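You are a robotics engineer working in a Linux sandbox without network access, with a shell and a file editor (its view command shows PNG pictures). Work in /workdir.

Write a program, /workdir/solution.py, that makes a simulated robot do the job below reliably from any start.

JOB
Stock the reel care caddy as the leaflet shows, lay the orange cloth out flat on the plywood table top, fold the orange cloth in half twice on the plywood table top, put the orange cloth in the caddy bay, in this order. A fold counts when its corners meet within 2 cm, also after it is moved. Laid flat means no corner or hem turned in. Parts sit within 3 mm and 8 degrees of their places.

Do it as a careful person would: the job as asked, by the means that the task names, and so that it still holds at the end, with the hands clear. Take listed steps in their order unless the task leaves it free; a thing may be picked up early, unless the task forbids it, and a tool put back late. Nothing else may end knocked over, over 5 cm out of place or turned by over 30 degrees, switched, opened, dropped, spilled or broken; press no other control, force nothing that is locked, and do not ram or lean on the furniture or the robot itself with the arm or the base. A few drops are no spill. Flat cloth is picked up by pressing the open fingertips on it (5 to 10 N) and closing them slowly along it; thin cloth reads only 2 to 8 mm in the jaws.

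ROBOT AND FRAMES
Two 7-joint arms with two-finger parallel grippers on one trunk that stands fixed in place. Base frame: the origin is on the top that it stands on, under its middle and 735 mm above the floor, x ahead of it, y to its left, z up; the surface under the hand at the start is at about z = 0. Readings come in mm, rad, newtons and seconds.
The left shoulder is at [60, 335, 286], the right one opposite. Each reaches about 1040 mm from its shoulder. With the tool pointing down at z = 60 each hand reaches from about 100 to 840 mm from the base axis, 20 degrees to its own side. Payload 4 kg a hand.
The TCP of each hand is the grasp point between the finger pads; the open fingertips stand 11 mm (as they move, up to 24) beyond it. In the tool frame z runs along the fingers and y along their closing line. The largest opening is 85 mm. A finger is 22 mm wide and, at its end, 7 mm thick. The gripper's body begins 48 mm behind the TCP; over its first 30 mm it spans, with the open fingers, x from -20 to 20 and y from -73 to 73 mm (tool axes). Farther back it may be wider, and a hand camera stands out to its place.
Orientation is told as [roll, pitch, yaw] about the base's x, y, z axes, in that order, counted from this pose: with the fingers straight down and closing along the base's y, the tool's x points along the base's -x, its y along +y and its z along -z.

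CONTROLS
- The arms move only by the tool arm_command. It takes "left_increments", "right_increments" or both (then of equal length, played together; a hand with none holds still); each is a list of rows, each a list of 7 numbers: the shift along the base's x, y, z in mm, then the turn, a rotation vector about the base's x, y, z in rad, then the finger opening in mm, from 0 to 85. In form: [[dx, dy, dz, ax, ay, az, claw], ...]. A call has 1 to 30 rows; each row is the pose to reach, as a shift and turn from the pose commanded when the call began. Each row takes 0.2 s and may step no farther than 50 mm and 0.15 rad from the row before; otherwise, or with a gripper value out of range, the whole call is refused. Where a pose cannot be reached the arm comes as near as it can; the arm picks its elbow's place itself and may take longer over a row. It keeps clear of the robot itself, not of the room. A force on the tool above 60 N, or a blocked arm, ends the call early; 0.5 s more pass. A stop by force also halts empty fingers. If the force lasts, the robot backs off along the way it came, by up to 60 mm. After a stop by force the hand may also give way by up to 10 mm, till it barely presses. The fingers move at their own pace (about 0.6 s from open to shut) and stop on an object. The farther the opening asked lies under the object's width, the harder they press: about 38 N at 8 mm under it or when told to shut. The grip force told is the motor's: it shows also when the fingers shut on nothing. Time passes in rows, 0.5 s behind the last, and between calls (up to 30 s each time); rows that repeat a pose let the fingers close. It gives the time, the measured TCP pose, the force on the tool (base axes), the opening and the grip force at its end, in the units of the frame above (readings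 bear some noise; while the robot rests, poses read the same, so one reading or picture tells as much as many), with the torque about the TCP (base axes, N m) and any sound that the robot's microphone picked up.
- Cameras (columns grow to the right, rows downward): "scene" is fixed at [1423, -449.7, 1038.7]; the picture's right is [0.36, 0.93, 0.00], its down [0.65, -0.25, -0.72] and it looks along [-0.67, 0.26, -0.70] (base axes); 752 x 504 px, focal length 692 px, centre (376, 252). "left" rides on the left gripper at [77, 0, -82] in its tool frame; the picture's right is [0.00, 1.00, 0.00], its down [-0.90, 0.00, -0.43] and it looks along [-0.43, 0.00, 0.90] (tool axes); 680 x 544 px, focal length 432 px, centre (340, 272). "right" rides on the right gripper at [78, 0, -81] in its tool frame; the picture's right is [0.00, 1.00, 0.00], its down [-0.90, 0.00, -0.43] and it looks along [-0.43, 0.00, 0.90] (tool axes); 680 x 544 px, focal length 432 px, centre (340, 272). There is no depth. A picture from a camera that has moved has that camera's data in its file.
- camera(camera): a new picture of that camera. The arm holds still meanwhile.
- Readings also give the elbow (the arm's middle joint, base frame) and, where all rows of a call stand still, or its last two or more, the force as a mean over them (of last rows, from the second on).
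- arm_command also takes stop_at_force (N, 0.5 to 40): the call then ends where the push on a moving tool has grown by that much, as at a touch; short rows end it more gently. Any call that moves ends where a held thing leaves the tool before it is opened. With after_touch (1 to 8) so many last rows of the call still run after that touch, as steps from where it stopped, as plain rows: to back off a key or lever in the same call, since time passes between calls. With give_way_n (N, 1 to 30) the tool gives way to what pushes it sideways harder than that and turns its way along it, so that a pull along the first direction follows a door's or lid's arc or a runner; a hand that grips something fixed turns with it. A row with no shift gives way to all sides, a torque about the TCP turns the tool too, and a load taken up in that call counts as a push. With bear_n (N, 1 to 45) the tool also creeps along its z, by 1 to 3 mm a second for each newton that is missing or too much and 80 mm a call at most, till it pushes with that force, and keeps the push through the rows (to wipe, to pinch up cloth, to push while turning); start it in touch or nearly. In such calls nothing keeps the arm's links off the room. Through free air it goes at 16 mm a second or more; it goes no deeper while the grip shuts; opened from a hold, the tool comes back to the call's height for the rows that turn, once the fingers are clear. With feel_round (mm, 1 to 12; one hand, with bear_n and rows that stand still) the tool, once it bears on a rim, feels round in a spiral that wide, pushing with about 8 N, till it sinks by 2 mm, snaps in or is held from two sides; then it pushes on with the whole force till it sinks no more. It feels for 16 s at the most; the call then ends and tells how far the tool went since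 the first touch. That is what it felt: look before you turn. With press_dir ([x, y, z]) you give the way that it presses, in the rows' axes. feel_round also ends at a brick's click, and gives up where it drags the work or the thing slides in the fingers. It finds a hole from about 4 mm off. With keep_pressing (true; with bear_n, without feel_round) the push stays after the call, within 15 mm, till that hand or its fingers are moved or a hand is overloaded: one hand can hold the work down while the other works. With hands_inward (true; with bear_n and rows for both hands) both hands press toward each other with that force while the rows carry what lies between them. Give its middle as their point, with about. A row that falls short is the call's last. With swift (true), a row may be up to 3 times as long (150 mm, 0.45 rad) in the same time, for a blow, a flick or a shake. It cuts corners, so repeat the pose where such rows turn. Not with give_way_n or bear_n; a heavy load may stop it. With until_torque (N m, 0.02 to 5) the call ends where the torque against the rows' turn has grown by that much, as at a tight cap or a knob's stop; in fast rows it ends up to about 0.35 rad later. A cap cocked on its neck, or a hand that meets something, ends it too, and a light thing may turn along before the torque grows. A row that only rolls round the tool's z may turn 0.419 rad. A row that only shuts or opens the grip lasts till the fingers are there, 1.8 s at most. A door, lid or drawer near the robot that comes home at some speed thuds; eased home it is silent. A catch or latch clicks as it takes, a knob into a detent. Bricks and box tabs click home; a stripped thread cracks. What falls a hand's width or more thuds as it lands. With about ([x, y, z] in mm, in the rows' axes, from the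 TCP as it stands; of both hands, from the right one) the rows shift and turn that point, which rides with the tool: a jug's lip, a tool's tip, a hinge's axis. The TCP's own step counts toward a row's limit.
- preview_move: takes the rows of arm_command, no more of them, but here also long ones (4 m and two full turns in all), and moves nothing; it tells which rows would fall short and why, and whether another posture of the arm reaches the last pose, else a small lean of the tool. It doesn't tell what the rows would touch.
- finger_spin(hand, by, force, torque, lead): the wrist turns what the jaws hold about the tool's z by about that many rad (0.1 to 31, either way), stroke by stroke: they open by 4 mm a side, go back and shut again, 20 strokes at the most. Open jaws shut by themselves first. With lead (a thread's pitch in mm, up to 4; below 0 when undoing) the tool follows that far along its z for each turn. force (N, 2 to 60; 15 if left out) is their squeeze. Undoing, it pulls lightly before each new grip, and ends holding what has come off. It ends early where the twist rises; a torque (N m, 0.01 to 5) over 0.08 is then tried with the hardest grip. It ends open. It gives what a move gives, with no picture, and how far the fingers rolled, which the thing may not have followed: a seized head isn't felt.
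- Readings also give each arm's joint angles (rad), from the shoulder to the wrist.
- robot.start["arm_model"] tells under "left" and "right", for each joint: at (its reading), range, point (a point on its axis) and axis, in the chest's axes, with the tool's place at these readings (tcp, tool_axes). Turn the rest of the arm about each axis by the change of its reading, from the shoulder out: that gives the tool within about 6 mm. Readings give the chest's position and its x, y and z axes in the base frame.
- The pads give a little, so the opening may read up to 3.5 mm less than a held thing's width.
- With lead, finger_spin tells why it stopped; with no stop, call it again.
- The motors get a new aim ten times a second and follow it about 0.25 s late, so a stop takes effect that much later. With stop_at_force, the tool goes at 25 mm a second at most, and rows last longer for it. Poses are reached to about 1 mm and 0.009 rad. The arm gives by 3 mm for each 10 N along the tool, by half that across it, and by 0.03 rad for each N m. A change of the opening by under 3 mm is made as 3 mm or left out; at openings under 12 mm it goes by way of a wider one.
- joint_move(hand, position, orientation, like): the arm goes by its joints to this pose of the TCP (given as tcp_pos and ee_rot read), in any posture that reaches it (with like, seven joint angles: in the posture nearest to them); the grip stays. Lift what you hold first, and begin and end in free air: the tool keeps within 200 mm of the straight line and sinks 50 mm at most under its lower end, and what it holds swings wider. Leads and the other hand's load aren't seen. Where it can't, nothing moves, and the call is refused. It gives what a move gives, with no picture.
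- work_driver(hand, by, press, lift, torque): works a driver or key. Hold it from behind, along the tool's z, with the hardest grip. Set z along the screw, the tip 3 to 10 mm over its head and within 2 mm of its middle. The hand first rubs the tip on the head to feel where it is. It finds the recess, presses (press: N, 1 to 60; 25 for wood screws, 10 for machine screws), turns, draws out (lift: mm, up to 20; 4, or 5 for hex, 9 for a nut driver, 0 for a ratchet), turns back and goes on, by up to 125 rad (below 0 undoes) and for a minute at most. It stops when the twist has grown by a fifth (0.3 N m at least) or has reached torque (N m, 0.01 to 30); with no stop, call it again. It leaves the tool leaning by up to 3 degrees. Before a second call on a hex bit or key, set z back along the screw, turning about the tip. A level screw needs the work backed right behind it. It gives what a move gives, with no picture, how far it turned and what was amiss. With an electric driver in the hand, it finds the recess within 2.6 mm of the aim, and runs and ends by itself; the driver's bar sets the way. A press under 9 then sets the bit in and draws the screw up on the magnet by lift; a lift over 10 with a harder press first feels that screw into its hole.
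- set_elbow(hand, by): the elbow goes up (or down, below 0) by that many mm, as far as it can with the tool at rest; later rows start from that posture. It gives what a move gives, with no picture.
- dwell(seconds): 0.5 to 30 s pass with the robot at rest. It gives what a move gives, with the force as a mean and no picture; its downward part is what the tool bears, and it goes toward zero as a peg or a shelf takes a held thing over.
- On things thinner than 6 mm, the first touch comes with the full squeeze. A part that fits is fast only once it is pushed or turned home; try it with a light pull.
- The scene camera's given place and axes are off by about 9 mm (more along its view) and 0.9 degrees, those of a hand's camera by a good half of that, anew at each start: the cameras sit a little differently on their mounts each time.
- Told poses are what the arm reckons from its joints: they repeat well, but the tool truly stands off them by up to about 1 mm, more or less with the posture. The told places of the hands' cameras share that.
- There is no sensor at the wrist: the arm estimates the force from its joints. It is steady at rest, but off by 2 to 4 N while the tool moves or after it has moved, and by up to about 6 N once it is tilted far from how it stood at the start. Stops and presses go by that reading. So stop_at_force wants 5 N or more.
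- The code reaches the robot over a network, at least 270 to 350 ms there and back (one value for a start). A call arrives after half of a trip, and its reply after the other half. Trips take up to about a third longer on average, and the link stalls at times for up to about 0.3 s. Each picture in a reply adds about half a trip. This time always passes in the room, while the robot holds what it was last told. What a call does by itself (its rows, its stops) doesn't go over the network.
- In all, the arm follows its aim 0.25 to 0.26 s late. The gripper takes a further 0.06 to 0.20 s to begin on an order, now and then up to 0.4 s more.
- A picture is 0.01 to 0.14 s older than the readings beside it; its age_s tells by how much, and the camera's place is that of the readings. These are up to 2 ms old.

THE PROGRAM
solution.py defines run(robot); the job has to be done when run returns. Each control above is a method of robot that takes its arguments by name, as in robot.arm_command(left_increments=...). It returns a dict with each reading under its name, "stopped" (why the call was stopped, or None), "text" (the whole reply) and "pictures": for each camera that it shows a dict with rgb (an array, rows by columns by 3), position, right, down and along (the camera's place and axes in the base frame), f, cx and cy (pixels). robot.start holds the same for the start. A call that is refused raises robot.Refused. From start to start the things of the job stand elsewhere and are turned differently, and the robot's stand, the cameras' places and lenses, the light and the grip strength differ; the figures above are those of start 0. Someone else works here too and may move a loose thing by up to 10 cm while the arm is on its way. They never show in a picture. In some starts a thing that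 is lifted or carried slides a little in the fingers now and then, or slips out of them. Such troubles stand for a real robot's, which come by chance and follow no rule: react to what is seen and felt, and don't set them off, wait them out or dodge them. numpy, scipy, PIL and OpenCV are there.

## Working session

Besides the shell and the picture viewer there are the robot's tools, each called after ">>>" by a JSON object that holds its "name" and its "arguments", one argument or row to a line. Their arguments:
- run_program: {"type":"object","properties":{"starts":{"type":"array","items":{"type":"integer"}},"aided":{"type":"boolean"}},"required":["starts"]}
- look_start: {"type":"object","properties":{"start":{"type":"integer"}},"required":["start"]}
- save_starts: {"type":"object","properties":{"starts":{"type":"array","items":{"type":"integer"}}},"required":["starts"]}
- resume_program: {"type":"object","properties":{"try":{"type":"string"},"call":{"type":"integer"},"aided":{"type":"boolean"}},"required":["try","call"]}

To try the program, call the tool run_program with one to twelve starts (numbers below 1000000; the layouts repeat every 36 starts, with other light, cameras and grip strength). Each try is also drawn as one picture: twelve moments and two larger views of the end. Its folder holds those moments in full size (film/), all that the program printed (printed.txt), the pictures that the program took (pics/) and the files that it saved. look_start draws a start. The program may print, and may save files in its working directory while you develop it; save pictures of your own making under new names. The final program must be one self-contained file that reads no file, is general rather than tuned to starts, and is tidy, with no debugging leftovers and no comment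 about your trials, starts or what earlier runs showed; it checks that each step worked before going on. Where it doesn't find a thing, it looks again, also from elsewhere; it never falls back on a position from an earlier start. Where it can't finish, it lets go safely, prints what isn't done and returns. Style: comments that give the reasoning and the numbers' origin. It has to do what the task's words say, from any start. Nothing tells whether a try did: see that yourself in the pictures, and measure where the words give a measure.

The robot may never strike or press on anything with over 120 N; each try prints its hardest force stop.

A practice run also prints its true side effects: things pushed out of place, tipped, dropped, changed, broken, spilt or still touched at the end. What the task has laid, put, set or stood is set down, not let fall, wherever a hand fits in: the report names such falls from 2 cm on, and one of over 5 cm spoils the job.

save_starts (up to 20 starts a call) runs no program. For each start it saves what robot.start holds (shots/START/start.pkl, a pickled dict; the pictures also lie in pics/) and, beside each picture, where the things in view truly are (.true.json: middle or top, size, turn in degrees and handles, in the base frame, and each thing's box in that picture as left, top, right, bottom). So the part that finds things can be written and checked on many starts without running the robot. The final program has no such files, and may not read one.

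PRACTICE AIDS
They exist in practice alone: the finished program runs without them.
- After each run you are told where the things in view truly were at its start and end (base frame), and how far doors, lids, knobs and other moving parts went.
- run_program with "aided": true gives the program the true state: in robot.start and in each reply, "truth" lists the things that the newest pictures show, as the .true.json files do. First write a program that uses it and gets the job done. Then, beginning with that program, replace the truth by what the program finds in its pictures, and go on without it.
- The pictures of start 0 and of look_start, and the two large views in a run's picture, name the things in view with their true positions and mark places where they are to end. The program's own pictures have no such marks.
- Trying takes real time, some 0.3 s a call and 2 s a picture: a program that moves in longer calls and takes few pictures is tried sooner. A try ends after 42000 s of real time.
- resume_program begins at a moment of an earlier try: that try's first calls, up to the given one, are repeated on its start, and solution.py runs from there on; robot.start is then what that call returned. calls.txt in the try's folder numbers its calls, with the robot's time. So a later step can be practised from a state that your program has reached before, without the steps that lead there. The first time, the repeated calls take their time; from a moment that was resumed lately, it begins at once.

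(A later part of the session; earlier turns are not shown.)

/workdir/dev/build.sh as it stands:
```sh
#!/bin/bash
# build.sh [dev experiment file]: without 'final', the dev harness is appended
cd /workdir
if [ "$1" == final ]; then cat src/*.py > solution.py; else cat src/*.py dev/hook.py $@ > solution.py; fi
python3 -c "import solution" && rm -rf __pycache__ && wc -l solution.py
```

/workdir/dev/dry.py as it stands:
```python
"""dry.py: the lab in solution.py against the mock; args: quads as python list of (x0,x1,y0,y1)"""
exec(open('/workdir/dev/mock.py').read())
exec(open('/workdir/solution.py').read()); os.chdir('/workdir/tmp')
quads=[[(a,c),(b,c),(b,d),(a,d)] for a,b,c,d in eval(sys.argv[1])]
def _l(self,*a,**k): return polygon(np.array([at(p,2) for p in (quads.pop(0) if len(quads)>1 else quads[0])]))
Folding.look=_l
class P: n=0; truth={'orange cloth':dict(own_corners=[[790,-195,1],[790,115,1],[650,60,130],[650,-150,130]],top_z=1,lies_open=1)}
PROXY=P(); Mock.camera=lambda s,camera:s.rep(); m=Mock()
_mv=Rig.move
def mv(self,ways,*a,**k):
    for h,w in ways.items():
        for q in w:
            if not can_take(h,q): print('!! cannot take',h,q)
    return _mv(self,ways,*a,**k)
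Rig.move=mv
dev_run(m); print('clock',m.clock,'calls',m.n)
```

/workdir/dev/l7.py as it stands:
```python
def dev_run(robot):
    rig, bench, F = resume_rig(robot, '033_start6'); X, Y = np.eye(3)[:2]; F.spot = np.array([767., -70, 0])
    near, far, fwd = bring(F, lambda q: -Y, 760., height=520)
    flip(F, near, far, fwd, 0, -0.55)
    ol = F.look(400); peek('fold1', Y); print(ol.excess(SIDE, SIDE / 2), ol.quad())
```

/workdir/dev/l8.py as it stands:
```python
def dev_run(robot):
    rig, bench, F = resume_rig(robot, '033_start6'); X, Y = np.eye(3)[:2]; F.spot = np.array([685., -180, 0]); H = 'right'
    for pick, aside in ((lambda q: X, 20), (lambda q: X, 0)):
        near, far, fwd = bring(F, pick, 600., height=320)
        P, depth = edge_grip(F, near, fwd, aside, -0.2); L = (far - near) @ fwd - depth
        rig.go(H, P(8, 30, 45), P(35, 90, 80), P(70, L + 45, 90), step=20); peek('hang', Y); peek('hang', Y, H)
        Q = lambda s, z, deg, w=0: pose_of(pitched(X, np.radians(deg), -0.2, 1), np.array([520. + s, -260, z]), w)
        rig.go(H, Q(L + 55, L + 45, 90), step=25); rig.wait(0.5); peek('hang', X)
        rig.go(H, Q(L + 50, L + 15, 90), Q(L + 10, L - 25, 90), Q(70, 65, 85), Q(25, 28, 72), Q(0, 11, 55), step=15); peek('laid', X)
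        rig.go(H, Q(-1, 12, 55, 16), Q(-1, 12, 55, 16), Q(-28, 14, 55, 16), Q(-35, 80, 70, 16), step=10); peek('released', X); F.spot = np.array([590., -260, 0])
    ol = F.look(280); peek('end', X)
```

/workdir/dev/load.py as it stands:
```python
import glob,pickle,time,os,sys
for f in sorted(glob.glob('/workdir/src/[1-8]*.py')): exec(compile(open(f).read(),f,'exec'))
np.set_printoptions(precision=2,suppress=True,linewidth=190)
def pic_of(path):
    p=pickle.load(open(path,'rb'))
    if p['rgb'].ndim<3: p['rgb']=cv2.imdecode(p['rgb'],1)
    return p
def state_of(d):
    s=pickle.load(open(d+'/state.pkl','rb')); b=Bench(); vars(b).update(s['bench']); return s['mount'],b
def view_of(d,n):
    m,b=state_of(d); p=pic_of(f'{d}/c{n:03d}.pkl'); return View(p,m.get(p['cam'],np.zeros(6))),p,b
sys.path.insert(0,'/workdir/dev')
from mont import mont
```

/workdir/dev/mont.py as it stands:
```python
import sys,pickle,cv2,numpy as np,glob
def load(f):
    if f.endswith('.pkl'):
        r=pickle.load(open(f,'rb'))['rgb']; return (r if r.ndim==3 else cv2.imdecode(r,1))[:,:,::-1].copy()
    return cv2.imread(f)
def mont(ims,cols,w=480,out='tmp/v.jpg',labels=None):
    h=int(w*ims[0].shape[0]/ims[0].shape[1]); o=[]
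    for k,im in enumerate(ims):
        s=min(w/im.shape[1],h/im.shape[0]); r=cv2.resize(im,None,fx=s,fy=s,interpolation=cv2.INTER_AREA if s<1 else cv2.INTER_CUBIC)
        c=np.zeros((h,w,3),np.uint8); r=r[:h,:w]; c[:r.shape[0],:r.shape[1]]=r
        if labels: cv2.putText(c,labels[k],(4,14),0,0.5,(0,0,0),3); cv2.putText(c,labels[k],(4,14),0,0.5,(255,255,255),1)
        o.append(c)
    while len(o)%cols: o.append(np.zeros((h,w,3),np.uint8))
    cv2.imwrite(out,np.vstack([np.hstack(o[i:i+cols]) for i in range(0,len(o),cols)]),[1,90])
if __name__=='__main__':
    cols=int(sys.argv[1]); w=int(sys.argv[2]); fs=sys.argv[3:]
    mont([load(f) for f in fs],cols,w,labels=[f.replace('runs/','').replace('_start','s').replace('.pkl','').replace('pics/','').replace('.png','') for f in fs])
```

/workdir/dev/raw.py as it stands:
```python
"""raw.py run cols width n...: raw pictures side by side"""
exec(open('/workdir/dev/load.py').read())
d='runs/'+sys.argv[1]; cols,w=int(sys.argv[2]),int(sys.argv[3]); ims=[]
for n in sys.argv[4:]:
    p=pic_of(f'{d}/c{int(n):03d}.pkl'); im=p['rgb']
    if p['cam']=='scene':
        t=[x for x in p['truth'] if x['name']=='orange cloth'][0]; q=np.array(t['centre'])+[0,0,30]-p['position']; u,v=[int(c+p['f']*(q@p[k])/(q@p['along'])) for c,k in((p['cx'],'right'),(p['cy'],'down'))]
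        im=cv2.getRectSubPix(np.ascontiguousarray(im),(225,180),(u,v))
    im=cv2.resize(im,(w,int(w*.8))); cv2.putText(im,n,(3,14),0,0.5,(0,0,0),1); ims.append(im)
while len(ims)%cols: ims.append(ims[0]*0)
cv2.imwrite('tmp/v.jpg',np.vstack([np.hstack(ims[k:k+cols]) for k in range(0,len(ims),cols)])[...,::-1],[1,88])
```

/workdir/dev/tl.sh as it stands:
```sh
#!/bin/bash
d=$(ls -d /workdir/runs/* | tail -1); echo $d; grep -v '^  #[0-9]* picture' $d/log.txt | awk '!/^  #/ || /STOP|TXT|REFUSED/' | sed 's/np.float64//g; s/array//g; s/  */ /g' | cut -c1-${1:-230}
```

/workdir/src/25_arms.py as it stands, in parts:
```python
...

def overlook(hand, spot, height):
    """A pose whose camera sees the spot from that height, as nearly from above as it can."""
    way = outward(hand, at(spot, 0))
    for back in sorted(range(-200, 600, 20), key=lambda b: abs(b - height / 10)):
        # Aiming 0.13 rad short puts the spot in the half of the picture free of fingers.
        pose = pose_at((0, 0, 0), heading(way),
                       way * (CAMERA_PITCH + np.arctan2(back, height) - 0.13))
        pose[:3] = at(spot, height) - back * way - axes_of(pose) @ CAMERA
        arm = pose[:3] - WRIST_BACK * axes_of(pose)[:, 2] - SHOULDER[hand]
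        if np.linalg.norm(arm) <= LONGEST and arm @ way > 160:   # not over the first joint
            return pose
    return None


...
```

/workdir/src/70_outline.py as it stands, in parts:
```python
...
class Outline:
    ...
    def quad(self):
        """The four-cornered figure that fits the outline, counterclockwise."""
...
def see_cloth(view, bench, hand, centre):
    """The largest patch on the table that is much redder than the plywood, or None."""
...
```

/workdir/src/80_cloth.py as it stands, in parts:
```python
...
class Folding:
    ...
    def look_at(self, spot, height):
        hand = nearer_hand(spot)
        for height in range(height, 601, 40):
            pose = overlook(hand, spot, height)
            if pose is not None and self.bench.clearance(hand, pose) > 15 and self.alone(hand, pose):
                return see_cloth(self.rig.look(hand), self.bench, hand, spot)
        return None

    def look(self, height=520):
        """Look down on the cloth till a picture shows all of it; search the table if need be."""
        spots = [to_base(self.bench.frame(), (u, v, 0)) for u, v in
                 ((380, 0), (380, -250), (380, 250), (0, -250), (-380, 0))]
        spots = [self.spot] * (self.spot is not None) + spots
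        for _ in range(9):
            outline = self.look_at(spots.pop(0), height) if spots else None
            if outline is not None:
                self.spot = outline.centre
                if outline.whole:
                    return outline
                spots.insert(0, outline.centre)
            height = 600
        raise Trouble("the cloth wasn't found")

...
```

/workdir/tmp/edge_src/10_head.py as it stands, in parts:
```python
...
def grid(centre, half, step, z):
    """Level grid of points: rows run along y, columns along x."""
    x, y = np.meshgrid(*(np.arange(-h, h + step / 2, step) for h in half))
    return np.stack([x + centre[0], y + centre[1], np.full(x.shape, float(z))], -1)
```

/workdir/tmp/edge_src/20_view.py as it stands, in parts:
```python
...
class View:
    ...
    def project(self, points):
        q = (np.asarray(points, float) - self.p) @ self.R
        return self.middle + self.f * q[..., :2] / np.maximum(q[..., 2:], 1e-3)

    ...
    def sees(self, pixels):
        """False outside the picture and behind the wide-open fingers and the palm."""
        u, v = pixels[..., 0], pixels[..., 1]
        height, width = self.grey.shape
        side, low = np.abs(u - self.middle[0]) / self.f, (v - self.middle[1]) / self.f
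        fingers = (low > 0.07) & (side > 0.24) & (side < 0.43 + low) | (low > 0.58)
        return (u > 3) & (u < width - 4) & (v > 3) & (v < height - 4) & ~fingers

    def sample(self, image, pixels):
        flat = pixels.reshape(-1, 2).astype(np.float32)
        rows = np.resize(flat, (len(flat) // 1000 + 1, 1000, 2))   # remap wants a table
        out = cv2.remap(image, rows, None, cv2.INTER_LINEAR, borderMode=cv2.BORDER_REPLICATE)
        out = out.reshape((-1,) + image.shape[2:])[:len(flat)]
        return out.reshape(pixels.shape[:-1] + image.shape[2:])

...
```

```bash
cd /workdir; cat src/30_caddy.py src/60_stock.py src/90_run.py
```

```text
# --------------------------------------------------------------------------- the caddy

# The caddy's build, measured on calibrated pictures of it.
CADDY_HALF = np.array([139.0, 135.0])
BAY_MIDDLE, BAY_HALF, BAY_Z = np.array([0.0, -26.0]), np.array([131.0, 101.0]), 8.0
RACK_V, RACK_HALF_WIDTH, RACK_Z = 105.0, 30.0, 28.0
HOLE_U = np.array([-107.0, -59.0, -15.5, 24.0, 59.5, 91.0, 119.0])
HOLE_D = np.array([39.0, 34.0, 30.0, 26.0, 22.0, 18.0, 15.0])
HOLE_V, HOLE_Z = 108.0, 8.0
LABEL_V, LABEL_HALF = 82.0, np.array([12.75, 4.8])


def rack_edges():
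    """Points on the holes' rims and the labels' borders, with normals from dark to light."""
    ring = np.array([toward(a)[:2] for a in np.arange(24) * np.pi / 12])
    points, normals = [], []
    for u, d in zip(HOLE_U, HOLE_D):
        points += list([u, HOLE_V] + ring * d / 2)
        normals += list(ring)
        for s in (-1, 1):
            points += [[u + 4.5 * k, LABEL_V + s * LABEL_HALF[1]] for k in range(-2, 3)]
            points += [[u + s * LABEL_HALF[0], LABEL_V + 2.5 * k] for k in (-1, 1)]
            normals += [[0, -s]] * 5 + [[-s, 0]] * 2
    return np.array([at(p, RACK_Z) for p in points]), np.array([at(n, 0) for n in normals])


RACK_POINTS, RACK_NORMALS = rack_edges()


def find_rack(view, centre, half, angles):
    """Match dark holes beside white labels in a top view; gives (correlation, caddy pose)."""
    step = 2.5
    ground = grid(centre, (half, half), step, RACK_Z)
    pixels = view.project(ground)
    top = view.sample(view.grey, pixels)
    top = (top - cv2.GaussianBlur(top, (0, 0), 20 / step)) * view.sees(pixels)
    patch = grid((0, 0), (140, 140), step, 0)
    best = -1.0, None
    for angle in angles:
        u, v, _ = np.moveaxis(patch @ turn(angle) + [0, RACK_V, 0], -1, 0)
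        du = np.abs(u[..., None] - HOLE_U)
        holes = (np.hypot(du, v[..., None] - HOLE_V) < HOLE_D / 2).any(-1)
        labels = (du < LABEL_HALF[0]).any(-1) & (np.abs(v - LABEL_V) < LABEL_HALF[1])
        rack = (np.abs(u) < CADDY_HALF[0] - 2) & (np.abs(v - RACK_V) < RACK_HALF_WIDTH - 2)
        pattern = labels * 1.0 - holes
        pattern = ((pattern - pattern[rack].mean()) * rack).astype(np.float32)
        match = cv2.matchTemplate(top, pattern, cv2.TM_CCORR)
        energy = cv2.matchTemplate(top * top, rack.astype(np.float32), cv2.TM_CCORR)
        score = match / np.sqrt((np.abs(energy) + 0.01 * rack.sum()) * (pattern ** 2).sum())
        j, i = np.unravel_index(score.argmax(), score.shape)
        if score[j, i] > best[0]:
            middle = ground[j + len(patch) // 2, i + len(patch) // 2] - turn(angle)[:, 1] * RACK_V
            best = score[j, i], np.array([middle[0], middle[1], wrap(angle)])
    return best


def measure_rack(view, pose, reach):
    """The steepest step within reach of each rack edge: (indices, pixels, pixel normals)."""
    def pixels_of(offsets):
        return view.project(to_base(pose, RACK_POINTS + offsets))

    pixels = pixels_of(0)
    across = pixels_of(RACK_NORMALS) - pixels
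    normal = unit((pixels_of(np.cross(UP, RACK_NORMALS)) - pixels)[:, ::-1] * [1, -1])
    normal *= np.sign((normal * across).sum(1))[:, None]
    steps = np.linspace(-1, 1, 41) * max(2.5, reach * np.linalg.norm(across, axis=1).mean())
    pitch = steps[1] - steps[0]
    profile = np.exp(view.sample(view.grey, pixels[:, None] + steps[:, None] * normal[:, None]))
    slope = gaussian_filter1d(profile, 0.6 / pitch, axis=1, order=1, mode="nearest") / pitch
    peak = slope.argmax(1)
    good = (peak % 40 > 0) & view.sees(pixels) & (slope.max(1) > 0.05 * profile.mean(1))
    a, b, c = (slope[np.arange(len(peak)), np.clip(peak + k, 0, 40)] for k in (-1, 0, 1))
    offset = steps[peak] + pitch * 0.5 * (a - c) / np.minimum(a - 2 * b + c, -1e-9)
    return np.flatnonzero(good), (pixels + offset[:, None] * normal)[good], normal[good]


def rack_misfit(view, pose, edges):
    index, pixels, normal = edges
    return ((view.project(to_base(pose, RACK_POINTS[index])) - pixels) * normal).sum(1)


def fit_rack(view, pose, free_height=False):
    """Refine the pose on one picture; gives (share of edges that fit, pose, edges).

    free_height lets the camera's height give, as it must before the camera is calibrated.
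    """
    place, first = view.p, np.append(pose, 0.0)
    x = first

    def misfit(x):
        view.p = place + UP * x[3] * free_height
        # What a partial view of the rack leaves open stays as it was.
        return np.append(rack_misfit(view, x, edges), (x - first) * [0.1, 0.1, 50, 0.01])

    share = 0.0
    for reach in (4.0, 2.5, 1.2):
        edges = measure_rack(view, x, reach)
        if len(edges[0]) < 30:
            share = 0.0
            break
        x = least_squares(misfit, x, loss="soft_l1", f_scale=0.5, x_scale=[1, 1, 0.01, 1]).x
        share = (np.abs(misfit(x)[:-4]) < 1).sum() / len(RACK_POINTS)
    view.p = place
    return share, x[:3], edges


def refind_rack(view, pose, half, spread, free_height=False):
    """fit_rack from a pose that may be off by half - 140 mm, and by spread in its angle."""
    angles = pose[2] + np.linspace(-spread, spread, 5 + 2 * int(spread / 0.05))
    return fit_rack(view, find_rack(view, to_base(pose, (0, RACK_V, 0)), half, angles)[1],
                    free_height)


def fit_mount(sightings, pose):
    """Fit all (view, edges) at once; gives caddy pose, camera mount and each view's misfit."""
    spread = np.array([8, 8, 12, 0.015, 0.015, 0.015])   # how far a mount is told to be off

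    def misfit(x):
        errors = [rack_misfit(view.place(x[3:]), x, edges) for view, edges in sightings]
        return np.concatenate(errors + [x[3:] / spread])

    x = least_squares(misfit, np.append(pose, np.zeros(6)), loss="soft_l1", f_scale=0.5,
                      x_scale="jac").x
    return x[:3], x[3:], [np.median(np.abs(rack_misfit(view.place(x[3:]), x, edges)))
                          for view, edges in sightings]


def label_white(view, pose):
    """The colour of the rack's labels in this picture: the reference for all other colours."""
    spots = np.concatenate([grid((u, LABEL_V), (11, 3.5), 1, RACK_Z) for u in HOLE_U])
    pixels = view.project(to_base(pose, spots))
    colours = view.sample(view.log, pixels)[view.sees(pixels)]
    bright = colours.mean(1)
    return np.median(colours[bright >= np.percentile(bright, 70)], 0)


# ---------------------------------------------------------------------------- stocking

SURE = 0.33             # likeness: a container in plain view gives over 0.4, other things under 0.3
GRIP_HEIGHT = 48.0      # TCP over the foot: the fingertips clear the rack, the palm the caps
HOVER = 80.0            # over the grip: the fingertips pass over all caps

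Grip = namedtuple("Grip", "merit room pose")


def hole_of(part, caddy, z=HOLE_Z):
    return to_base(caddy, (HOLE_U[part.hole], HOLE_V, z))


def in_its_hole(view, maps, part, caddy):
    """Whether the picture shows the container upright and fully down in its own hole."""
    rim = hole_of(part, caddy, RACK_Z)
    down = sharpen(view, maps, sunk(part, RACK_Z - HOLE_Z), rim, UP)
    on_top = sharpen(view, maps, part, rim, UP)
    return down.score > max(0.28, on_top.score) and dist(down.foot, rim) < 3.5


def finger_balls(pose):
    """The two fingers and their links as centres and radii."""
    balls = np.array([[0, side * (pose[6] / 2 + out), z, r] for side in (-1, 1) for out, z, r in
                      ((4, 14, 8), (5, 0, 10), (8, -15, 12), (20, -35, 17))])
    return pose[:3] + balls[:, :3] @ axes_of(pose).T, balls[:, 3]


def in_tool(pose, sighting):
    """The sighting in the tool frame, once the pads have centred the container between them."""
    R = axes_of(pose)
    return Sighting((sighting.foot - pose[:3]) @ R * [1, 0, 1],
                    unit(sighting.axis @ R * [1, 0, 1]), sighting.score)


def upright(held, foot, facing, opening):
    """The pose that has the held container upright with its foot there."""
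    pose = pose_at(foot, facing, toward(facing) * np.arctan2(held.axis[0], -held.axis[2]), opening)
    return changed(pose, by=-axes_of(pose) @ held.foot)


class Stocking:
    """Stands the containers in their holes, one after the other."""

    def __init__(self, rig, bench):
        self.rig, self.bench = rig, bench
        self.seen = {}        # by hole: the last sighting of each container that is still out
        self.seated = set()
        self.refuted = []     # (hole, foot) of sightings that a close look didn't bear out

    def hand_for(self, *points):
        """The arm on the bay's side works clear of the leaflet; it is taken if it reaches."""
        def strain(hand):
            spans = [dist(p[:2], SHOULDER[hand][:2]) for p in points]
            behind = from_base(self.bench.frame(), SHOULDER[hand])[1] > 0
            return max(0, max(spans) - 690, SHORTEST - min(spans)) + behind

        return min(HANDS, key=strain)

    def look(self, hand):
        view = self.rig.look(hand)
        return view, paint_maps(view, self.bench.white[hand])

    def missing(self):
        return [part for part in PARTS if part.hole not in self.seated | set(self.seen)]

    def known(self):
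        return {hole: Sighting(hole_of(PARTS[hole], self.bench.frame()), UP, 1.0)
                for hole in self.seated} | self.seen

    def gap(self, part, centres, radii):
        """How far these balls keep off the other containers, each taken as a chain of balls."""
        balls = [[0, 0, -1000, 0]]
        for hole, (foot, axis, _) in self.known().items():
            r, height = PARTS[hole].radius, height_of(PARTS[hole])
            if hole != part.hole:
                balls += [[*(foot + axis * s), r] for s in np.linspace(r / 2, height - r / 2, 9)]
        balls = np.array(balls)
        return (np.linalg.norm(centres[:, None] - balls[:, :3], axis=2)
                - balls[:, 3] - radii[:, None]).min()

    def spot_all(self, hand, centre):
        """Note where one new picture shows the containers that are missing."""
        view, maps = self.look(hand)
        self.bench.follow_caddy(hand, view)
        caddy = self.bench.caddy[hand]
        rests = places(caddy, centre, 200, 3.0)
        rests = rests[np.where(rests[:, 2] > 0, True, self.bench.room_at(rests) > 10)]
        for hole, sighting in self.known().items():
            blank_out(view, maps, PARTS[hole], sighting)
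        # The black and the white one come last: the others' caps and labels look like them.
        for part in sorted(self.missing(), key=lambda p: p.bands[0][2] in ("black", "white")):
            here = rests
            for foot in (foot for hole, foot in self.refuted if hole == part.hole):
                here = here[np.linalg.norm(here - foot, axis=1) > 25]
            sighting = find_standing(view, maps, part, here)
            if sighting.score < 0.45:
                if in_its_hole(view, maps, part, caddy):
                    self.seated.add(part.hole)
                    continue
                sighting = max(sighting, find_lying(view, maps, part, here), key=lambda s: s.score)
            if sighting.score > SURE:
                self.seen[part.hole] = sighting
                blank_out(view, maps, part, sighting)

    def search(self):
        """Look at the bay from several sides, then round the caddy, till all containers show."""
        self.seen = {}
        for u, v in ((0, -26), (0, 90), (0, -230), (240, 0), (-240, 0)):
            spot = to_base(self.bench.frame(), (u, v, 0))
            hand = self.hand_for(spot)
            park(self.rig, self.bench, other(hand))
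            for turned in (-1.1, 1.1, 0, -1.9, 1.9):
                # From 70 mm beyond the spot the camera looks back at it and sees things' sides.
                beyond = 70 * toward(heading(outward(hand, spot)) + turned)
                pose = above(hand, at(spot + beyond, 290), turned)
                if can_take(hand, pose) and self.bench.clearance(hand, pose) > 20:
                    travel(self.rig, self.bench, hand, pose)
                    self.spot_all(hand, spot)
                if not self.missing():
                    return
        self.refuted = []

    def top_grips(self, hand, part, foot):
        """Grips from above; closing across the rack's line is best, as so it goes in the hole."""
        along = self.bench.caddy[hand][2]
        for angle in np.radians(np.arange(-90, 91, 15)):
            pose = reaching(hand, pose_at(foot + UP * GRIP_HEIGHT, along + angle,
                                          opening=2 * part.radius + 23))
            if can_take(hand, pose):
                room = min(self.gap(part, *finger_balls(pose)),
                           self.bench.clearance(hand, pose) + 10, 6)
                yield Grip(room - abs(angle), room, pose)

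    def side_grips(self, hand, part, sighting):
        """Grips across a fallen container, with the fingers leaning toward its foot."""
        caddy, (foot, axis, _) = self.bench.caddy[hand], sighting
        along, body = unit(at(axis, 0)), [z for z, r, _ in part.bands if r == part.radius][-1]
        across = np.cross(UP, along)
        for lean, back, s, aside in itertools.product(
                np.radians([45, 35, 25, 15]), (0, np.pi), (min(body - 10, 42), 26), (0, -7, 7)):
            point = foot + axis * s
            pose = pose_at(point + across * aside, heading(along) + back, -along * lean,
                           2 * part.radius + 21)
            pose[:3] -= 10 * axes_of(pose)[:, 2]
            # The shut fingertips stay 2 mm off whatever lies under them.
            tips = [point + across * (aside + side * (part.radius + out))
                    for side in (-1, 1) for out in (12, 18)]
            lowest = floor_under(caddy, np.array(tips)).max() + 2
            raised = max(0, lowest + tip_drop(changed(pose, opening=2 * part.radius)) - pose[2])
            pose[2] += raised
            if can_take(hand, pose) and lowest < point[2] + part.radius / 3:
                balls = [np.concatenate(pair) for pair in
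                         zip(finger_balls(pose), (b[1:] for b in arm_balls(hand, pose)))]
                room = min(self.gap(part, *balls), self.bench.clearance(hand, pose) + 22, 8)
                yield Grip(room + 4 * lean - 0.2 * raised - 0.1 * abs(aside) + 0.05 * s, room, pose)

    def best_grip(self, hand, part, sighting):
        grips = (self.top_grips(hand, part, sighting.foot) if sighting.axis[2] == 1
                 else self.side_grips(hand, part, sighting))
        return max(grips, key=lambda grip: grip.merit, default=Grip(-np.inf, -np.inf, None))

    def close_on(self, hand, part):
        rig, width = self.rig, 2 * part.radius
        # 5 mm under its width presses with about 20 N: enough, and no harm to a thin tube.
        rig.go(hand, *(changed(rig.pose(hand), opening=width + d) for d in (5, -5)))
        return self.holds(hand, part)

    def holds(self, hand, part):
        return (self.rig.read[hand + "_grip_force"] > 8
                and abs(self.rig.width(hand) - 2 * part.radius) < 4)

    def let_go(self, hand, part):
        rig = self.rig
        here = changed(rig.pose(hand), opening=max(rig.opening[hand], 2 * part.radius + 13))
        rig.go(hand, here)
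        back = here[:3] - axes_of(here)[:, 2] * HOVER   # out along the fingers
        rig.go(hand, reaching(hand, pose_at(back, here[3], here[4:6], here[6])))

    def look_at_grip(self, hand, part, held):
        view, maps = self.look(hand)
        return view, find_in_grip(view, maps, part, self.rig.pose(hand), held)

    def stand_at(self, hand, part, held, foot, facing):
        """Carry what is held over the caps to that place, set it down upright and let go."""
        rig, opening = self.rig, self.rig.opening[hand]
        high = upright(held, at(foot, TALLEST + 25), facing, opening)
        rig.go(hand, changed(rig.pose(hand), z=max(high[2], 190)), high, step=25)
        if self.holds(hand, part):
            held = self.look_at_grip(hand, part, held)[1]
            rig.go(hand, upright(held, foot + 20 * UP, facing, opening), step=25)
            rig.feel_down(hand, upright(held, foot - 6 * UP, facing, opening), 6)
        self.let_go(hand, part)

    def take(self, hand, part):
        """Grip the standing container; gives its sighting in the tool frame, or None."""
        rig, foot = self.rig, self.seen[part.hole].foot
        grip = self.best_grip(hand, part, self.seen[part.hole]).pose
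        # Someone may move it at any time: look from above, and again from between the fingers.
        # From 20 mm aside the camera sees enough of even the squat jar's side.
        hover = changed(grip, opening=WIDE, by=UP * HOVER + 20 * toward(grip[3]))
        travel(rig, self.bench, hand, reaching(hand, hover))
        sighting = find_standing(*self.look(hand), part, places(self.bench.caddy[hand], foot, 21, 2))
        if sighting.score < SURE:
            self.refuted.append((part.hole, foot))
            return None
        self.seen[part.hole], grip = sighting, changed(grip, by=sighting.foot - foot)
        rig.go(hand, reaching(hand, changed(grip, by=UP * HOVER)))
        if rig.feel_down(hand, grip, 8):
            sighting = sharpen(*self.look(hand), part, sighting.foot, UP)
            # The palm hides the cap now, so the likeness is lower.
            if sighting.score > 0.2 and self.close_on(hand, part):
                return in_tool(rig.pose(hand), sighting)
        self.let_go(hand, part)
        return None

    def low_way(self, part, start):
        """A way for the foot, just over the rack, between the others to its hole; or None."""
        caddy = self.bench.frame()
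        across = toward(caddy[2] + np.pi / 2) * (part.radius + 4)
        outline = np.array([UP * 10, UP * 30, UP * 45 + across, UP * 45 - across])
        radii = np.array([part.radius, part.radius, 13, 13])

        def room(way):
            points = np.concatenate([np.linspace(a, b, 16) for a, b in zip(way, way[1:])])
            return self.gap(part, (points[:, None] + outline).reshape(-1, 3), np.tile(radii, 48))

        # Over to a lane that runs along the rack, down that lane, and square to the hole.
        end = HOLE_U[part.hole]
        ways = [np.vstack([start, to_base(caddy, [[u, v, z], [end, v, z], [end, HOLE_V, z]])])
                for u, v, z in grid((0, 20), (130, 70), 10, start[2]).reshape(-1, 3)]
        best = max(ways, key=lambda way: min(room(way), 8) - 0.01 * sum(map(dist, way, way[1:])))
        return best if room(best) > 3 else None

    def carry(self, hand, part, held):
        """Bring the container over its hole, the foot 14 mm over the rim."""
        rig, caddy, grip = self.rig, self.bench.caddy[hand], self.rig.pose(hand)
        start, end, way = self.seen[part.hole].foot, hole_of(part, caddy, RACK_Z + 14), None
        # Carried low it has little way to fall; otherwise it goes over all the caps.
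        if abs(wrap(caddy[2] - grip[3])) < 0.1 and not self.missing() and start[2] == BAY_Z:
            way = self.low_way(part, at(start, end[2]))
        if way is not None:
            rig.go(hand, *(upright(held, p, caddy[2], grip[6]) for p in way), stop_at_force=10)
        if way is None or dist(rig.pose(hand)[:3], upright(held, end, caddy[2], 0)[:3]) > 5:
            high = upright(held, at(end, max(TALLEST, start[2]) + 22), caddy[2], grip[6])
            if self.holds(hand, part):
                rig.go(hand, changed(rig.pose(hand), z=high[2]), high,
                       upright(held, end + 10 * UP, caddy[2], grip[6]), step=25)

    def insert(self, hand, part, held):
        """Lower the container into its hole and let go; gives None then, else how it is held."""
        rig, opening = self.rig, self.rig.opening[hand]
        for attempt in range(3):
            if not self.holds(hand, part):
                break
            # It may have slid on the way, and the caddy stands loose: look at both.
            view, held = self.look_at_grip(hand, part, held)
            if not self.bench.check_caddy(hand, view):
                break
            caddy = self.bench.caddy[hand]
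            over, down = (upright(held, hole_of(part, caddy, z), caddy[2], opening)
                          for z in (RACK_Z + 5, HOLE_Z - 8))
            rig.go(hand, changed(over, z=max(over[2], rig.pose(hand)[2])))
            rig.go(hand, over, down, stop_at_force=6)
            if attempt and rig.pose(hand)[2] > down[2] + 14 and self.holds(hand, part):
                rig.go(hand, rig.pose(hand), bear_n=8, feel_round=3)
                rig.go(hand, changed(rig.pose(hand), z=down[2]), stop_at_force=6)
            if rig.pose(hand)[2] < down[2] + 14:   # on the rim it would be 28 mm short
                self.let_go(hand, part)
                return None
            rig.go(hand, changed(rig.pose(hand), z=over[2] + 8))
        return held

    def seat(self, hand, part):
        rig, bench, held = self.rig, self.bench, self.take(hand, part)
        if held is None:
            return
        self.refuted, facing = [], rig.pose(hand)[3]
        self.carry(hand, part, held)
        held = self.insert(hand, part, held)
        if held is None:
            rig.go(hand, changed(rig.pose(hand), opening=WIDE, by=15 * toward(bench.caddy[hand][2])))
            view, maps = self.look(hand)
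            if bench.check_caddy(hand, view) and in_its_hole(view, maps, part, bench.caddy[hand]):
                self.seated.add(part.hole)
        elif self.holds(hand, part):
            self.stand_at(hand, part, held, self.seen[part.hole].foot, facing)   # to start afresh
        else:
            self.let_go(hand, part)

    def stand_up(self, hand, part):
        """Pick up a fallen container, turn it upright and stand it on the free table top."""
        rig, bench, sighting, looks = self.rig, self.bench, self.seen[part.hole], []
        middle = sighting.foot + sighting.axis * height_of(part) / 2
        for turned in (-1.2, 1.2):
            beyond = 10 * toward(heading(outward(hand, middle)) + turned)
            travel(rig, bench, hand, above(hand, at(middle + beyond, 150), turned))
            looks.append(self.look(hand))
        sighting = fit_freely(looks, part, sighting)
        grip = self.best_grip(hand, part, sighting).pose
        if sighting.score < 0.28 or grip is None:
            self.refuted.append((part.hole, self.seen[part.hole].foot))
            return
        travel(rig, bench, hand, reaching(hand, changed(grip, z=TALLEST + 50)))
        if not rig.feel_down(hand, grip, 7):
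            rig.go(hand, changed(rig.pose(hand), by=3 * UP))
        if not self.close_on(hand, part):
            self.let_go(hand, part)
            return
        self.refuted, grip, options = [], rig.pose(hand), []
        held = in_tool(grip, sighting)
        for foot, facing in itertools.product(places(bench.frame(), bench.frame(), 280, 40),
                                              np.radians(np.arange(0, 360, 30))):
            if (bench.room_at(foot) > 60 and 350 < dist(foot[:2], SHOULDER[hand][:2]) < 660
                    and abs(from_base(bench.frame(), foot)[0]) < 220):   # short of the cloth
                pose = upright(held, foot, facing, grip[6])
                if all(can_take(hand, changed(pose, by=UP * up)) for up in (0, 140)):
                    room = min(bench.clearance(hand, pose, TALLEST),
                               self.gap(part, *arm_balls(hand, pose)), 30)
                    options.append((room - 0.02 * dist(foot, middle)
                                    - 3 * abs(wrap(facing - grip[3])), foot, facing))
        if options:
            self.stand_at(hand, part, held, *max(options, key=lambda option: option[0])[1:])
        else:
            self.let_go(hand, part)

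    def stock(self):
        """Go on till all containers stand in their holes."""
        for _ in range(4 * len(PARTS)):
            if self.missing():
                self.search()
            jobs = [(self.hand_for(sighting.foot, hole_of(PARTS[hole], self.bench.frame())),
                     PARTS[hole], sighting) for hole, sighting in sorted(self.seen.items())]
            # In the leaflet's order, except that one which is hemmed in waits for the others.
            rooms = [min(self.best_grip(*job).room, 0) for job in jobs]
            if not jobs or max(rooms) < -15:
                break
            hand, part, sighting = jobs[np.argmax(rooms)]
            park(self.rig, self.bench, other(hand))
            (self.seat if sighting.axis[2] == 1 else self.stand_up)(hand, part)
            del self.seen[part.hole]
        left = [part.name for part in PARTS if part.hole not in self.seated]
        if left:
            raise Trouble("not in the caddy's holes: " + ", ".join(left))


def run(robot):
    rig = Rig(robot)
    bench = survey(rig)
    Stocking(rig, bench).stock()
    for hand in HANDS:
        park(rig, bench, hand)
```

```bash
cd /workdir; cat > tmp/t1.py <<'E'
exec(open('/workdir/dev/load.py').read())
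ims=[]
for n in (12,14):
    v,p,b=view_of('runs/041_start6',n)
    ol=see_cloth(v,b,'right',np.array([760.,-260,0])); print(ol.whole,ol.area,ol.quad())
    cells=grid(np.array([760.,-260,0]),(400,400),1.0,2.0); px=v.project(cells)
    im=v.sample(v.rgb,px).copy(); im[~v.sees(px)]//=2
    im[np.abs(ol.depth)<1.5]=(0,0,255); ims.append(im[::-1])
cv2.imwrite('tmp/v.jpg',cv2.resize(np.hstack(ims),None,fx=.7,fy=.7)[...,::-1])
E
python3 tmp/t1.py
```

```text
False 92131.0 [[ 595.87 -115.47    2.  ]
 [ 603.16 -398.96    2.  ]
 [ 915.76 -426.69    2.  ]
 [ 899.65 -106.47    2.  ]]
False 93344.0 [[ 594.98 -115.16    2.  ]
 [ 604.67 -403.88    2.  ]
 [ 915.56 -424.18    2.  ]
 [ 899.7  -106.91    2.  ]]
```

View /workdir/tmp/v.jpg

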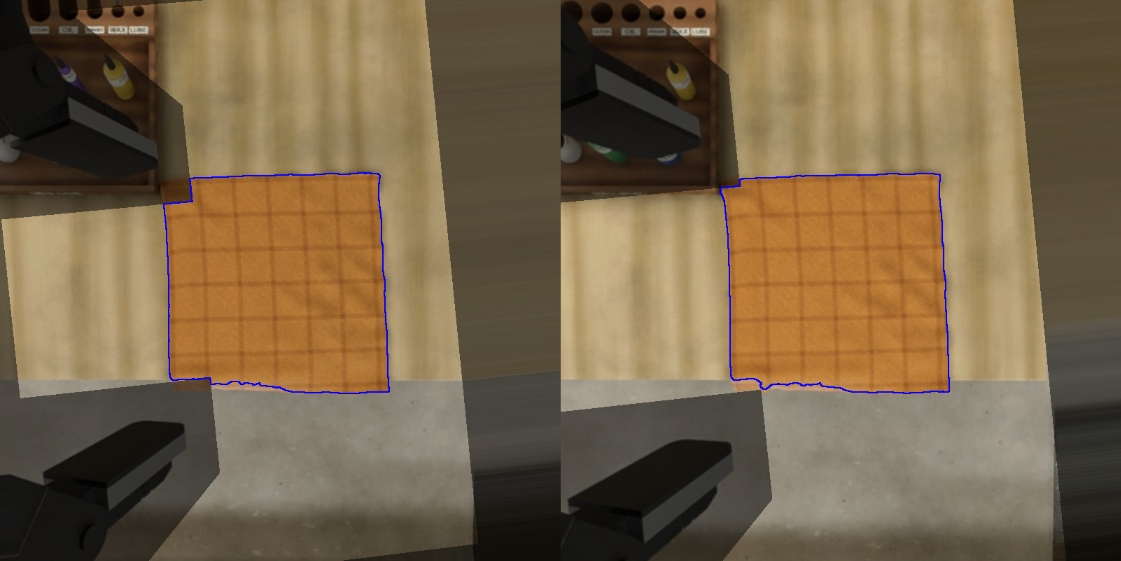

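```bash
cd /workdir; python3 - <<'E'
import re
p='src/25_arms.py'; s=open(p).read()
s=s.replace('def overlook(hand, spot, height):','def overlook(hand, spot, height, short=0.13):')
s=s.replace("        # Aiming 0.13 rad short puts the spot in the half of the picture free of fingers.","        # Aiming short by that angle puts the spot in the half of the picture free of fingers.")
s=s.replace("np.arctan2(back, height) - 0.13))","np.arctan2(back, height) - short))")
open(p,'w').write(s)
p='src/80_cloth.py'; s=open(p).read()
s=s.replace("pose = overlook(hand, spot, height)\n","pose = overlook(hand, spot, height, 0.25)\n")
s=s.replace("""                if outline.whole:
                    return outline
""","""                if outline.whole or height == 600:
                    return outline
""")
open(p,'w').write(s)
E
sed -i 's/near, far, fwd = bring(F, lambda q: -Y, 760., height=520)/near, far, fwd = bring(F, lambda q: -Y, 775., height=560)/' dev/l7.py
dev/build.sh dev/laby.py dev/l7.py; python3 dev/dry.py "[(612,922,-227,85),(620,930,-419,-109)]" | tail -3
```

```text
2179 solution.py
TRUTH #0 bring        gaps [195, 198, 210, 310, 318, 326] x [-152, 158, 102, -108] y [-70, -70, 70, 70] z [1, 1, 130, 130] at [720.0, -42.0] top 1 open 1 w [85.0, 85.0]
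[[612.0, -227.0], [922.0, -227.0], [922.0, 85.0], [612.0, 85.0]]Traceback (most recent call last):
  File "/workdir/dev/dry.py", line 16, in <module>
    dev_run(m); print('clock',m.clock,'calls',m.n)
    ~~~~~~~^^^
  File "<string>", line 2177, in dev_run
  File "<string>", line 2161, in bring
  File "<string>", line 2107, in lab_slide
StopIteration
```

>>> {"name": "resume_program", "arguments": {
  "try": "033_start6",
  "call": 56,
  "aided": true
}}

```text
start 6: the program ran to its end; ended at 181 s after 5 calls; force stops 0; side effects: none; picture: runs/042_start6/film.png
truly, at the start (base frame, mm): grease jar middle [515.0, -77.0, 32.0], turned 42.0 degrees; polish jar middle [375.0, -77.0, 36.0], turned -42.0 degrees; cleaner bottle middle [445.0, -80.0, 52.0], turned 0.0 degrees; reel oil bottle middle [540.0, 8.0, 49.0], turned 57.0 degrees; swab tube middle [413.0, 6.0, 49.0], turned -19.0 degrees; wax stick middle [350.0, 3.0, 40.0], turned -57.0 degrees; graphite tube middle [477.0, 10.0, 46.0], turned 19.0 degrees; orange cloth middle [926.0, 34.0, 25.0], its own corners [[885.0, -52.0, 20.0], [950.0, -12.0, 3.0], [981.0, -16.0, 15.0], [807.0, 85.0, 1.0]], 24% lying open; plywood table top top [445.0, -2.0, 0.0], turned 0.0 degrees; caddy bay top [445.0, -28.0, 8.0], turned 0.0 degrees; caddy leaflet middle [471.0, 262.0, 133.0], turned -5.0 degrees; reel care caddy middle [445.0, -2.0, 14.0], turned 0.0 degrees
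truly, at the end (base frame, mm): grease jar middle [515.0, -77.0, 32.0], turned 42.0 degrees; polish jar middle [375.0, -77.0, 36.0], turned -42.0 degrees; cleaner bottle middle [445.0, -80.0, 52.0], turned 0.0 degrees; reel oil bottle middle [540.0, 8.0, 49.0], turned 57.0 degrees; swab tube middle [413.0, 6.0, 49.0], turned -19.0 degrees; wax stick middle [350.0, 3.0, 40.0], turned -57.0 degrees; graphite tube middle [477.0, 10.0, 46.0], turned 19.0 degrees; orange cloth middle [767.0, -70.0, 2.0], its own corners [[920.0, -227.0, 11.0], [920.0, 80.0, 10.0], [606.0, 85.0, 1.0], [623.0, -225.0, 1.0]], 96% lying open; plywood table top top [445.0, -2.0, 0.0], turned 0.0 degrees; caddy bay top [445.0, -28.0, 8.0], turned 0.0 degrees; caddy leaflet middle [471.0, 262.0, 133.0], turned -5.0 degrees
es.append(next(q for q in (touching(at(p, 2), facing, toward(facing) * l, opening) for l in np.arange(0, 0.8, 0.04)) if can_take(hand, q)))
                 ~~~~^^^^^^^^^^^^^^^^^^^^^^^^^^^^^^^^^^^^^^^^^^^^^^^^^^^^^^^^^^^^^^^^^^^^^^^^^^^^^^^^^^^^^^^^^^^^^^^^^^^^^^^^^^^^^^^^^^^^^^^^^^^^
StopIteration
```

```bash
cd /workdir; dev/tl.sh
```

```text
/workdir/runs/042_start6
TRUTH #5 bring gaps [297, 307, 310, 314, 425, 442] x [-155, 152, 157, -153] y [-153, -153, 161, 144] z [11, 10, 1, 1] at [767.0, -72.0] top 15.0 open 0.96 w [85.2, 84.9]
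[[615.0, -219.0], [924.0, -230.0], [923.0, 81.0], [613.0, 88.0]]
Traceback (most recent call last):
 File "solution.py", line 2008, in run
 try: (dev_run if 'dev_run' in globals() else _run)(PROXY)
 ~~~~~~~~~~~~~~~~~~~~~~~~~~~~~~~~~~~~~~~~~~~~~^^^^^^^
 File "solution.py", line 2177, in dev_run
 near, far, fwd = bring(F, lambda q: -Y, 775., height=560)
 ~~~~~^^^^^^^^^^^^^^^^^^^^^^^^^^^^^^^^^^^
 File "solution.py", line 2161, in bring
 lab_slide(F, 'right', places); F.spot = want + Y * dist(near, far) / 2
 ~~~~~~~~~^^^^^^^^^^^^^^^^^^^^
 File "solution.py", line 2107, in lab_slide
 poses.append(next(q for q in (touching(at(p, 2), facing, toward(facing) * l, opening) for l in np.arange(0, 0.8, 0.04)) if can_take(hand, q)))
 ~~~~^^^^^^^^^^^^^^^^^^^^^^^^^^^^^^^^^^^^^^^^^^^^^^^^^^^^^^^^^^^^^^^^^^^^^^^^^^^^^^^^^^^^^^^^^^^^^^^^^^^^^^^^^^^^^^^^^^^^^^^^^^^^
StopIteration
```

```bash
cd /workdir; sed -i 's/775., height=560/762., height=560/' dev/l7.py
dev/build.sh dev/laby.py dev/l7.py; python3 dev/dry.py "[(612,922,-227,85),(610,920,-419,-109)]" | tail -3 | cut -c1-150
```

```text
2179 solution.py
 [ 920. -419.    2.]
 [ 920. -109.    2.]]
clock 41.0 calls 14
```

>>> {"name": "resume_program", "arguments": {
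  "try": "033_start6",
  "call": 56,
  "aided": true
}}

```text
start 6: the program ran to its end; ended at 271 s after 52 calls; force stops 0; side effects: none; picture: runs/043_start6/film.png
truly, at the start (base frame, mm): grease jar middle [515.0, -77.0, 32.0], turned 42.0 degrees; polish jar middle [375.0, -77.0, 36.0], turned -42.0 degrees; cleaner bottle middle [445.0, -80.0, 52.0], turned 0.0 degrees; reel oil bottle middle [540.0, 8.0, 49.0], turned 57.0 degrees; swab tube middle [413.0, 6.0, 49.0], turned -19.0 degrees; wax stick middle [350.0, 3.0, 40.0], turned -57.0 degrees; graphite tube middle [477.0, 10.0, 46.0], turned 19.0 degrees; orange cloth middle [926.0, 34.0, 25.0], its own corners [[885.0, -52.0, 20.0], [950.0, -12.0, 3.0], [981.0, -16.0, 15.0], [807.0, 85.0, 1.0]], 24% lying open; plywood table top top [445.0, -2.0, 0.0], turned 0.0 degrees; caddy bay top [445.0, -28.0, 8.0], turned 0.0 degrees; caddy leaflet middle [471.0, 262.0, 133.0], turned -5.0 degrees; reel care caddy middle [445.0, -2.0, 14.0], turned 0.0 degrees
truly, at the end (base frame, mm): grease jar middle [515.0, -77.0, 32.0], turned 42.0 degrees; polish jar middle [375.0, -77.0, 36.0], turned -42.0 degrees; cleaner bottle middle [445.0, -80.0, 52.0], turned 0.0 degrees; reel oil bottle middle [540.0, 8.0, 49.0], turned 57.0 degrees; swab tube middle [413.0, 6.0, 49.0], turned -19.0 degrees; wax stick middle [350.0, 3.0, 40.0], turned -57.0 degrees; graphite tube middle [477.0, 10.0, 46.0], turned 19.0 degrees; orange cloth middle [749.0, -162.0, 6.0], its own corners [[776.0, -226.0, 10.0], [886.0, -56.0, 10.0], [585.0, -129.0, 1.0], [750.0, -239.0, 1.0]], 48% lying open; plywood table top top [445.0, -2.0, 0.0], turned 0.0 degrees; caddy bay top [445.0, -28.0,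 8.0], turned 0.0 degrees; caddy leaflet middle [471.0, 262.0, 133.0], turned -5.0 degrees
```

```bash
cd /workdir; dev/tl.sh
```

```text
/workdir/runs/043_start6
TRUTH #5 bring gaps [297, 307, 310, 314, 425, 442] x [-155, 152, 157, -153] y [-153, -153, 161, 144] z [11, 10, 1, 1] at [767.0, -72.0] top 15.0 open 0.96 w [85.2, 84.9]
[[615.0, -219.0], [924.0, -230.0], [923.0, 81.0], [613.0, 88.0]]
slide [[ 771.99 -155.23 21.55 1.53 0.01 0.36 70. ]
 [ 762. -349. 18.68 1.57 0. 0. 70. ]]
slid to [ 762.6 -349.1 17.6 1.57 0. 0. 70. ]
TRUTH #13 bring gaps [302, 309, 309, 312, 429, 441] x [-150, 158, 146, -154] y [-162, -148, 164, 146] z [11, 11, 1, -15] at [752.0, -266.0] top 11.0 open 0.97 w [85.2, 85.2]
[[606.0, -401.0], [918.0, -425.0], [901.0, -105.0], [596.0, -116.0]]
slide [[ 767.5 -343.04 18.68 1.5 0. 0. 70. ]
 [ 762. -349. 18.68 1.57 0. 0. 70. ]]
slid to [ 762.7 -348.9 17.8 1.57 0. -0. 70. ]
TRUTH #21 bring gaps [289, 306, 310, 310, 418, 440] x [-151, 155, 142, -145] y [-164, -145, 165, 144] z [10, 11, 1, -31] at [750.0, -269.0] top 11.0 open 0.95 w [85.2, 84.9]
[[604.0, -396.0], [918.0, -423.0], [897.0, -113.0], [592.0, -125.0]]
slide [[ 767.15 -340.19 18.68 1.48 0. 0. 70. ]
 [ 762. -349. 18.68 1.57 0. 0. 70. ]]
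slid to [ 763.4 -348.3 17.6 1.56 0.01 0. 70. ]
TRUTH #29 bring gaps [277, 304, 306, 306, 406, 437] x [-154, 151, 138, -135] y [-162, -143, 163, 141] z [-15, 11, 3, -43] at [748.0, -273.0] top 11.0 open 0.91 w [85.2, 84.9]
[[602.0, -409.0], [912.0, -401.0], [892.0, -121.0], [589.0, -135.0]]
grip [ 757.02 -404.75 0. ] -0.09401961622630343
TRUTH #33 at edge gaps [277, 304, 305, 306, 406, 436] x [-157, 147, 142, -132] y [-158, -146, 160, 145] z [-15, 11, 3, -43] at [748.0, -273.0] top 11.0 open 0.91 w [85.2, 50.1]
TRUTH #35 gripped gaps [263, 299, 300, 310, 395, 433] x [-155, 143, 135, -124] y [-157, -147, 164, 140] z [-24, 11, 1, -45] at [748.0, -272.0] top 11.0 open 0.9 w [85.2, 3.6]
TRUTH #37 lifted gaps [239, 275, 301, 310, 380, 411] x [-154, 146, 138, -130] y [-127, -147, 163, 111] z [-18, 11, 1, -38] at [748.0, -276.0] top 60.0 open 0.85 w [85.2, 2.1]
TRUTH #39 upright gaps [80, 256, 269, 305, 308, 312] x [-113, 122, 114, -123] y [-47, -150, 163, 34] z [2, 10, 1, 1] at [746.0, -252.0] top 92.0 open 0.67 w [85.2, 2.1]
TRUTH #40 upright gaps [80, 256, 269, 305, 308, 312] x [-113, 122, 114, -123] y [-47, -150, 163, 34] z [2, 10, 1, 1] at [746.0, -252.0] top 92.0 open 0.67 w [85.2, 2.1]
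TRUTH #42 over gaps [36, 208, 227, 237, 246, 315] x [-77, 94, 72, -88] y [-28, -146, 168, 6] z [5, 10, 1, 1] at [748.0, -208.0] top 59.0 open 0.51 w [85.2, 2.1]
TRUTH #43 over gaps [36, 208, 227, 237, 246, 315] x [-77, 94, 72, -88] y [-28, -146, 168, 6] z [5, 10, 1, 1] at [748.0, -208.0] top 59.0 open 0.51 w [85.2, 2.1]
TRUTH #45 down gaps [30, 199, 208, 224, 225, 314] x [-66, 95, 49, -77] y [-26, -144, 168, 2] z [11, 10, 1, 3] at [747.0, -186.0] top 46.0 open 0.48 w [85.2, 2.1]
TRUTH #47 released gaps [30, 198, 202, 214, 228, 309] x [-64, 103, 38, -76] y [-25, -139, 163, 1] z [10, 10, 1, 1] at [749.0, -162.0] top 46.0 open 0.48 w [85.2, 12.0]
TRUTH #52 fold1 gaps [30, 198, 202, 214, 228, 309] x [-64, 106, 34, -76] y [-27, -137, 164, -1] z [10, 10, 1, 1] at [749.0, -162.0] top 46.0 open 0.48 w [85.2, 84.9]
[-2.29 1.58 -9.98 1.18 -1.39] [[ 581.56 -103.03 2. ]
 [ 612.38 -256.55 2. ]
 [ 907.32 -201.57 2. ]
 [ 884.15 -47.11 2. ]]
```

```bash
cd /workdir; python3 dev/raw.py 043_start6 4 360 29 33 35 37 39 42 47 51; grep -n "picture" runs/043_start6/log.txt | tail -4
```

```text
73:  #47 picture scene
76:  #49 picture right
78:  #51 picture right
79:  #52 picture scene
```

View /workdir/tmp/v.jpg

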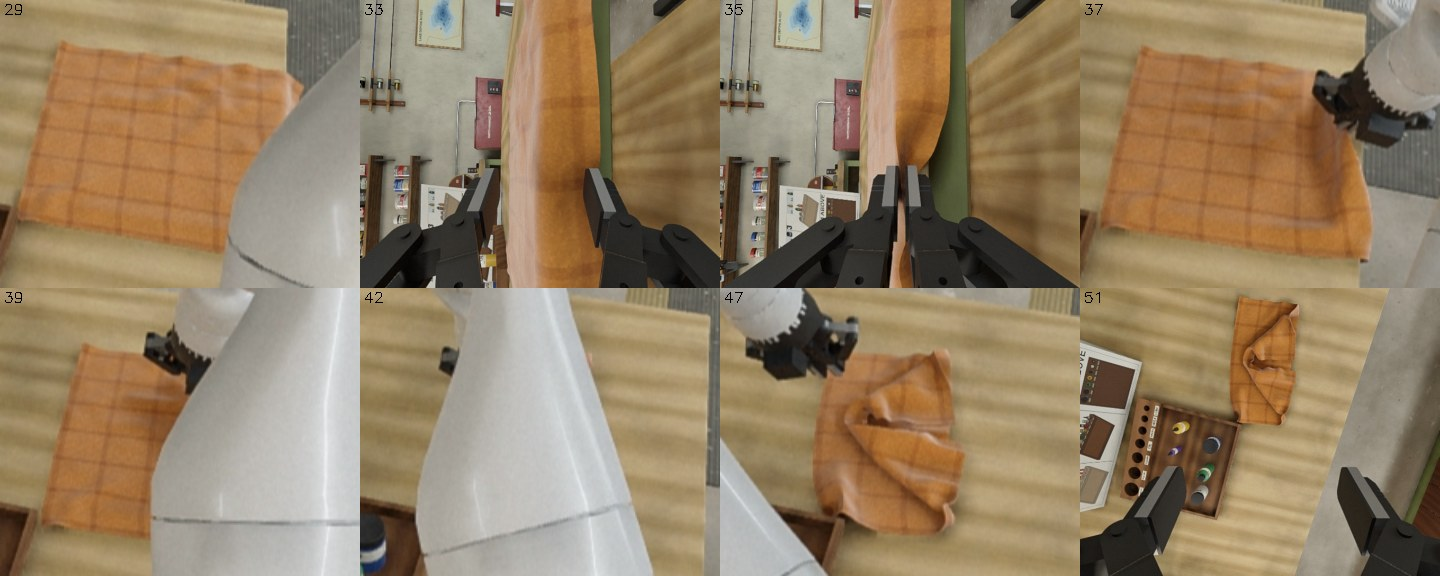

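```bash
cd /workdir; tail -3 runs/040_start6/calls.txt | cut -c1-150; dev/build.sh dev/laby.py dev/l8.py; python3 dev/dry.py "[(604,765,-257,-100),(520,680,-419,-262)]" | tail -2 | cut -c1-150
```

```text
129 318.5 s arm_command
130 318.9 s camera
131 319.6 s camera
2185 solution.py
TRUTH #0 end          gaps [195, 198, 210, 310, 318, 326] x [70, 70, -70, -70] y [-152, 158, 102, -108] z [1, 1, 130, 130] at [720.0, -42.0] top 1 ope
clock 87.2 calls 26
```

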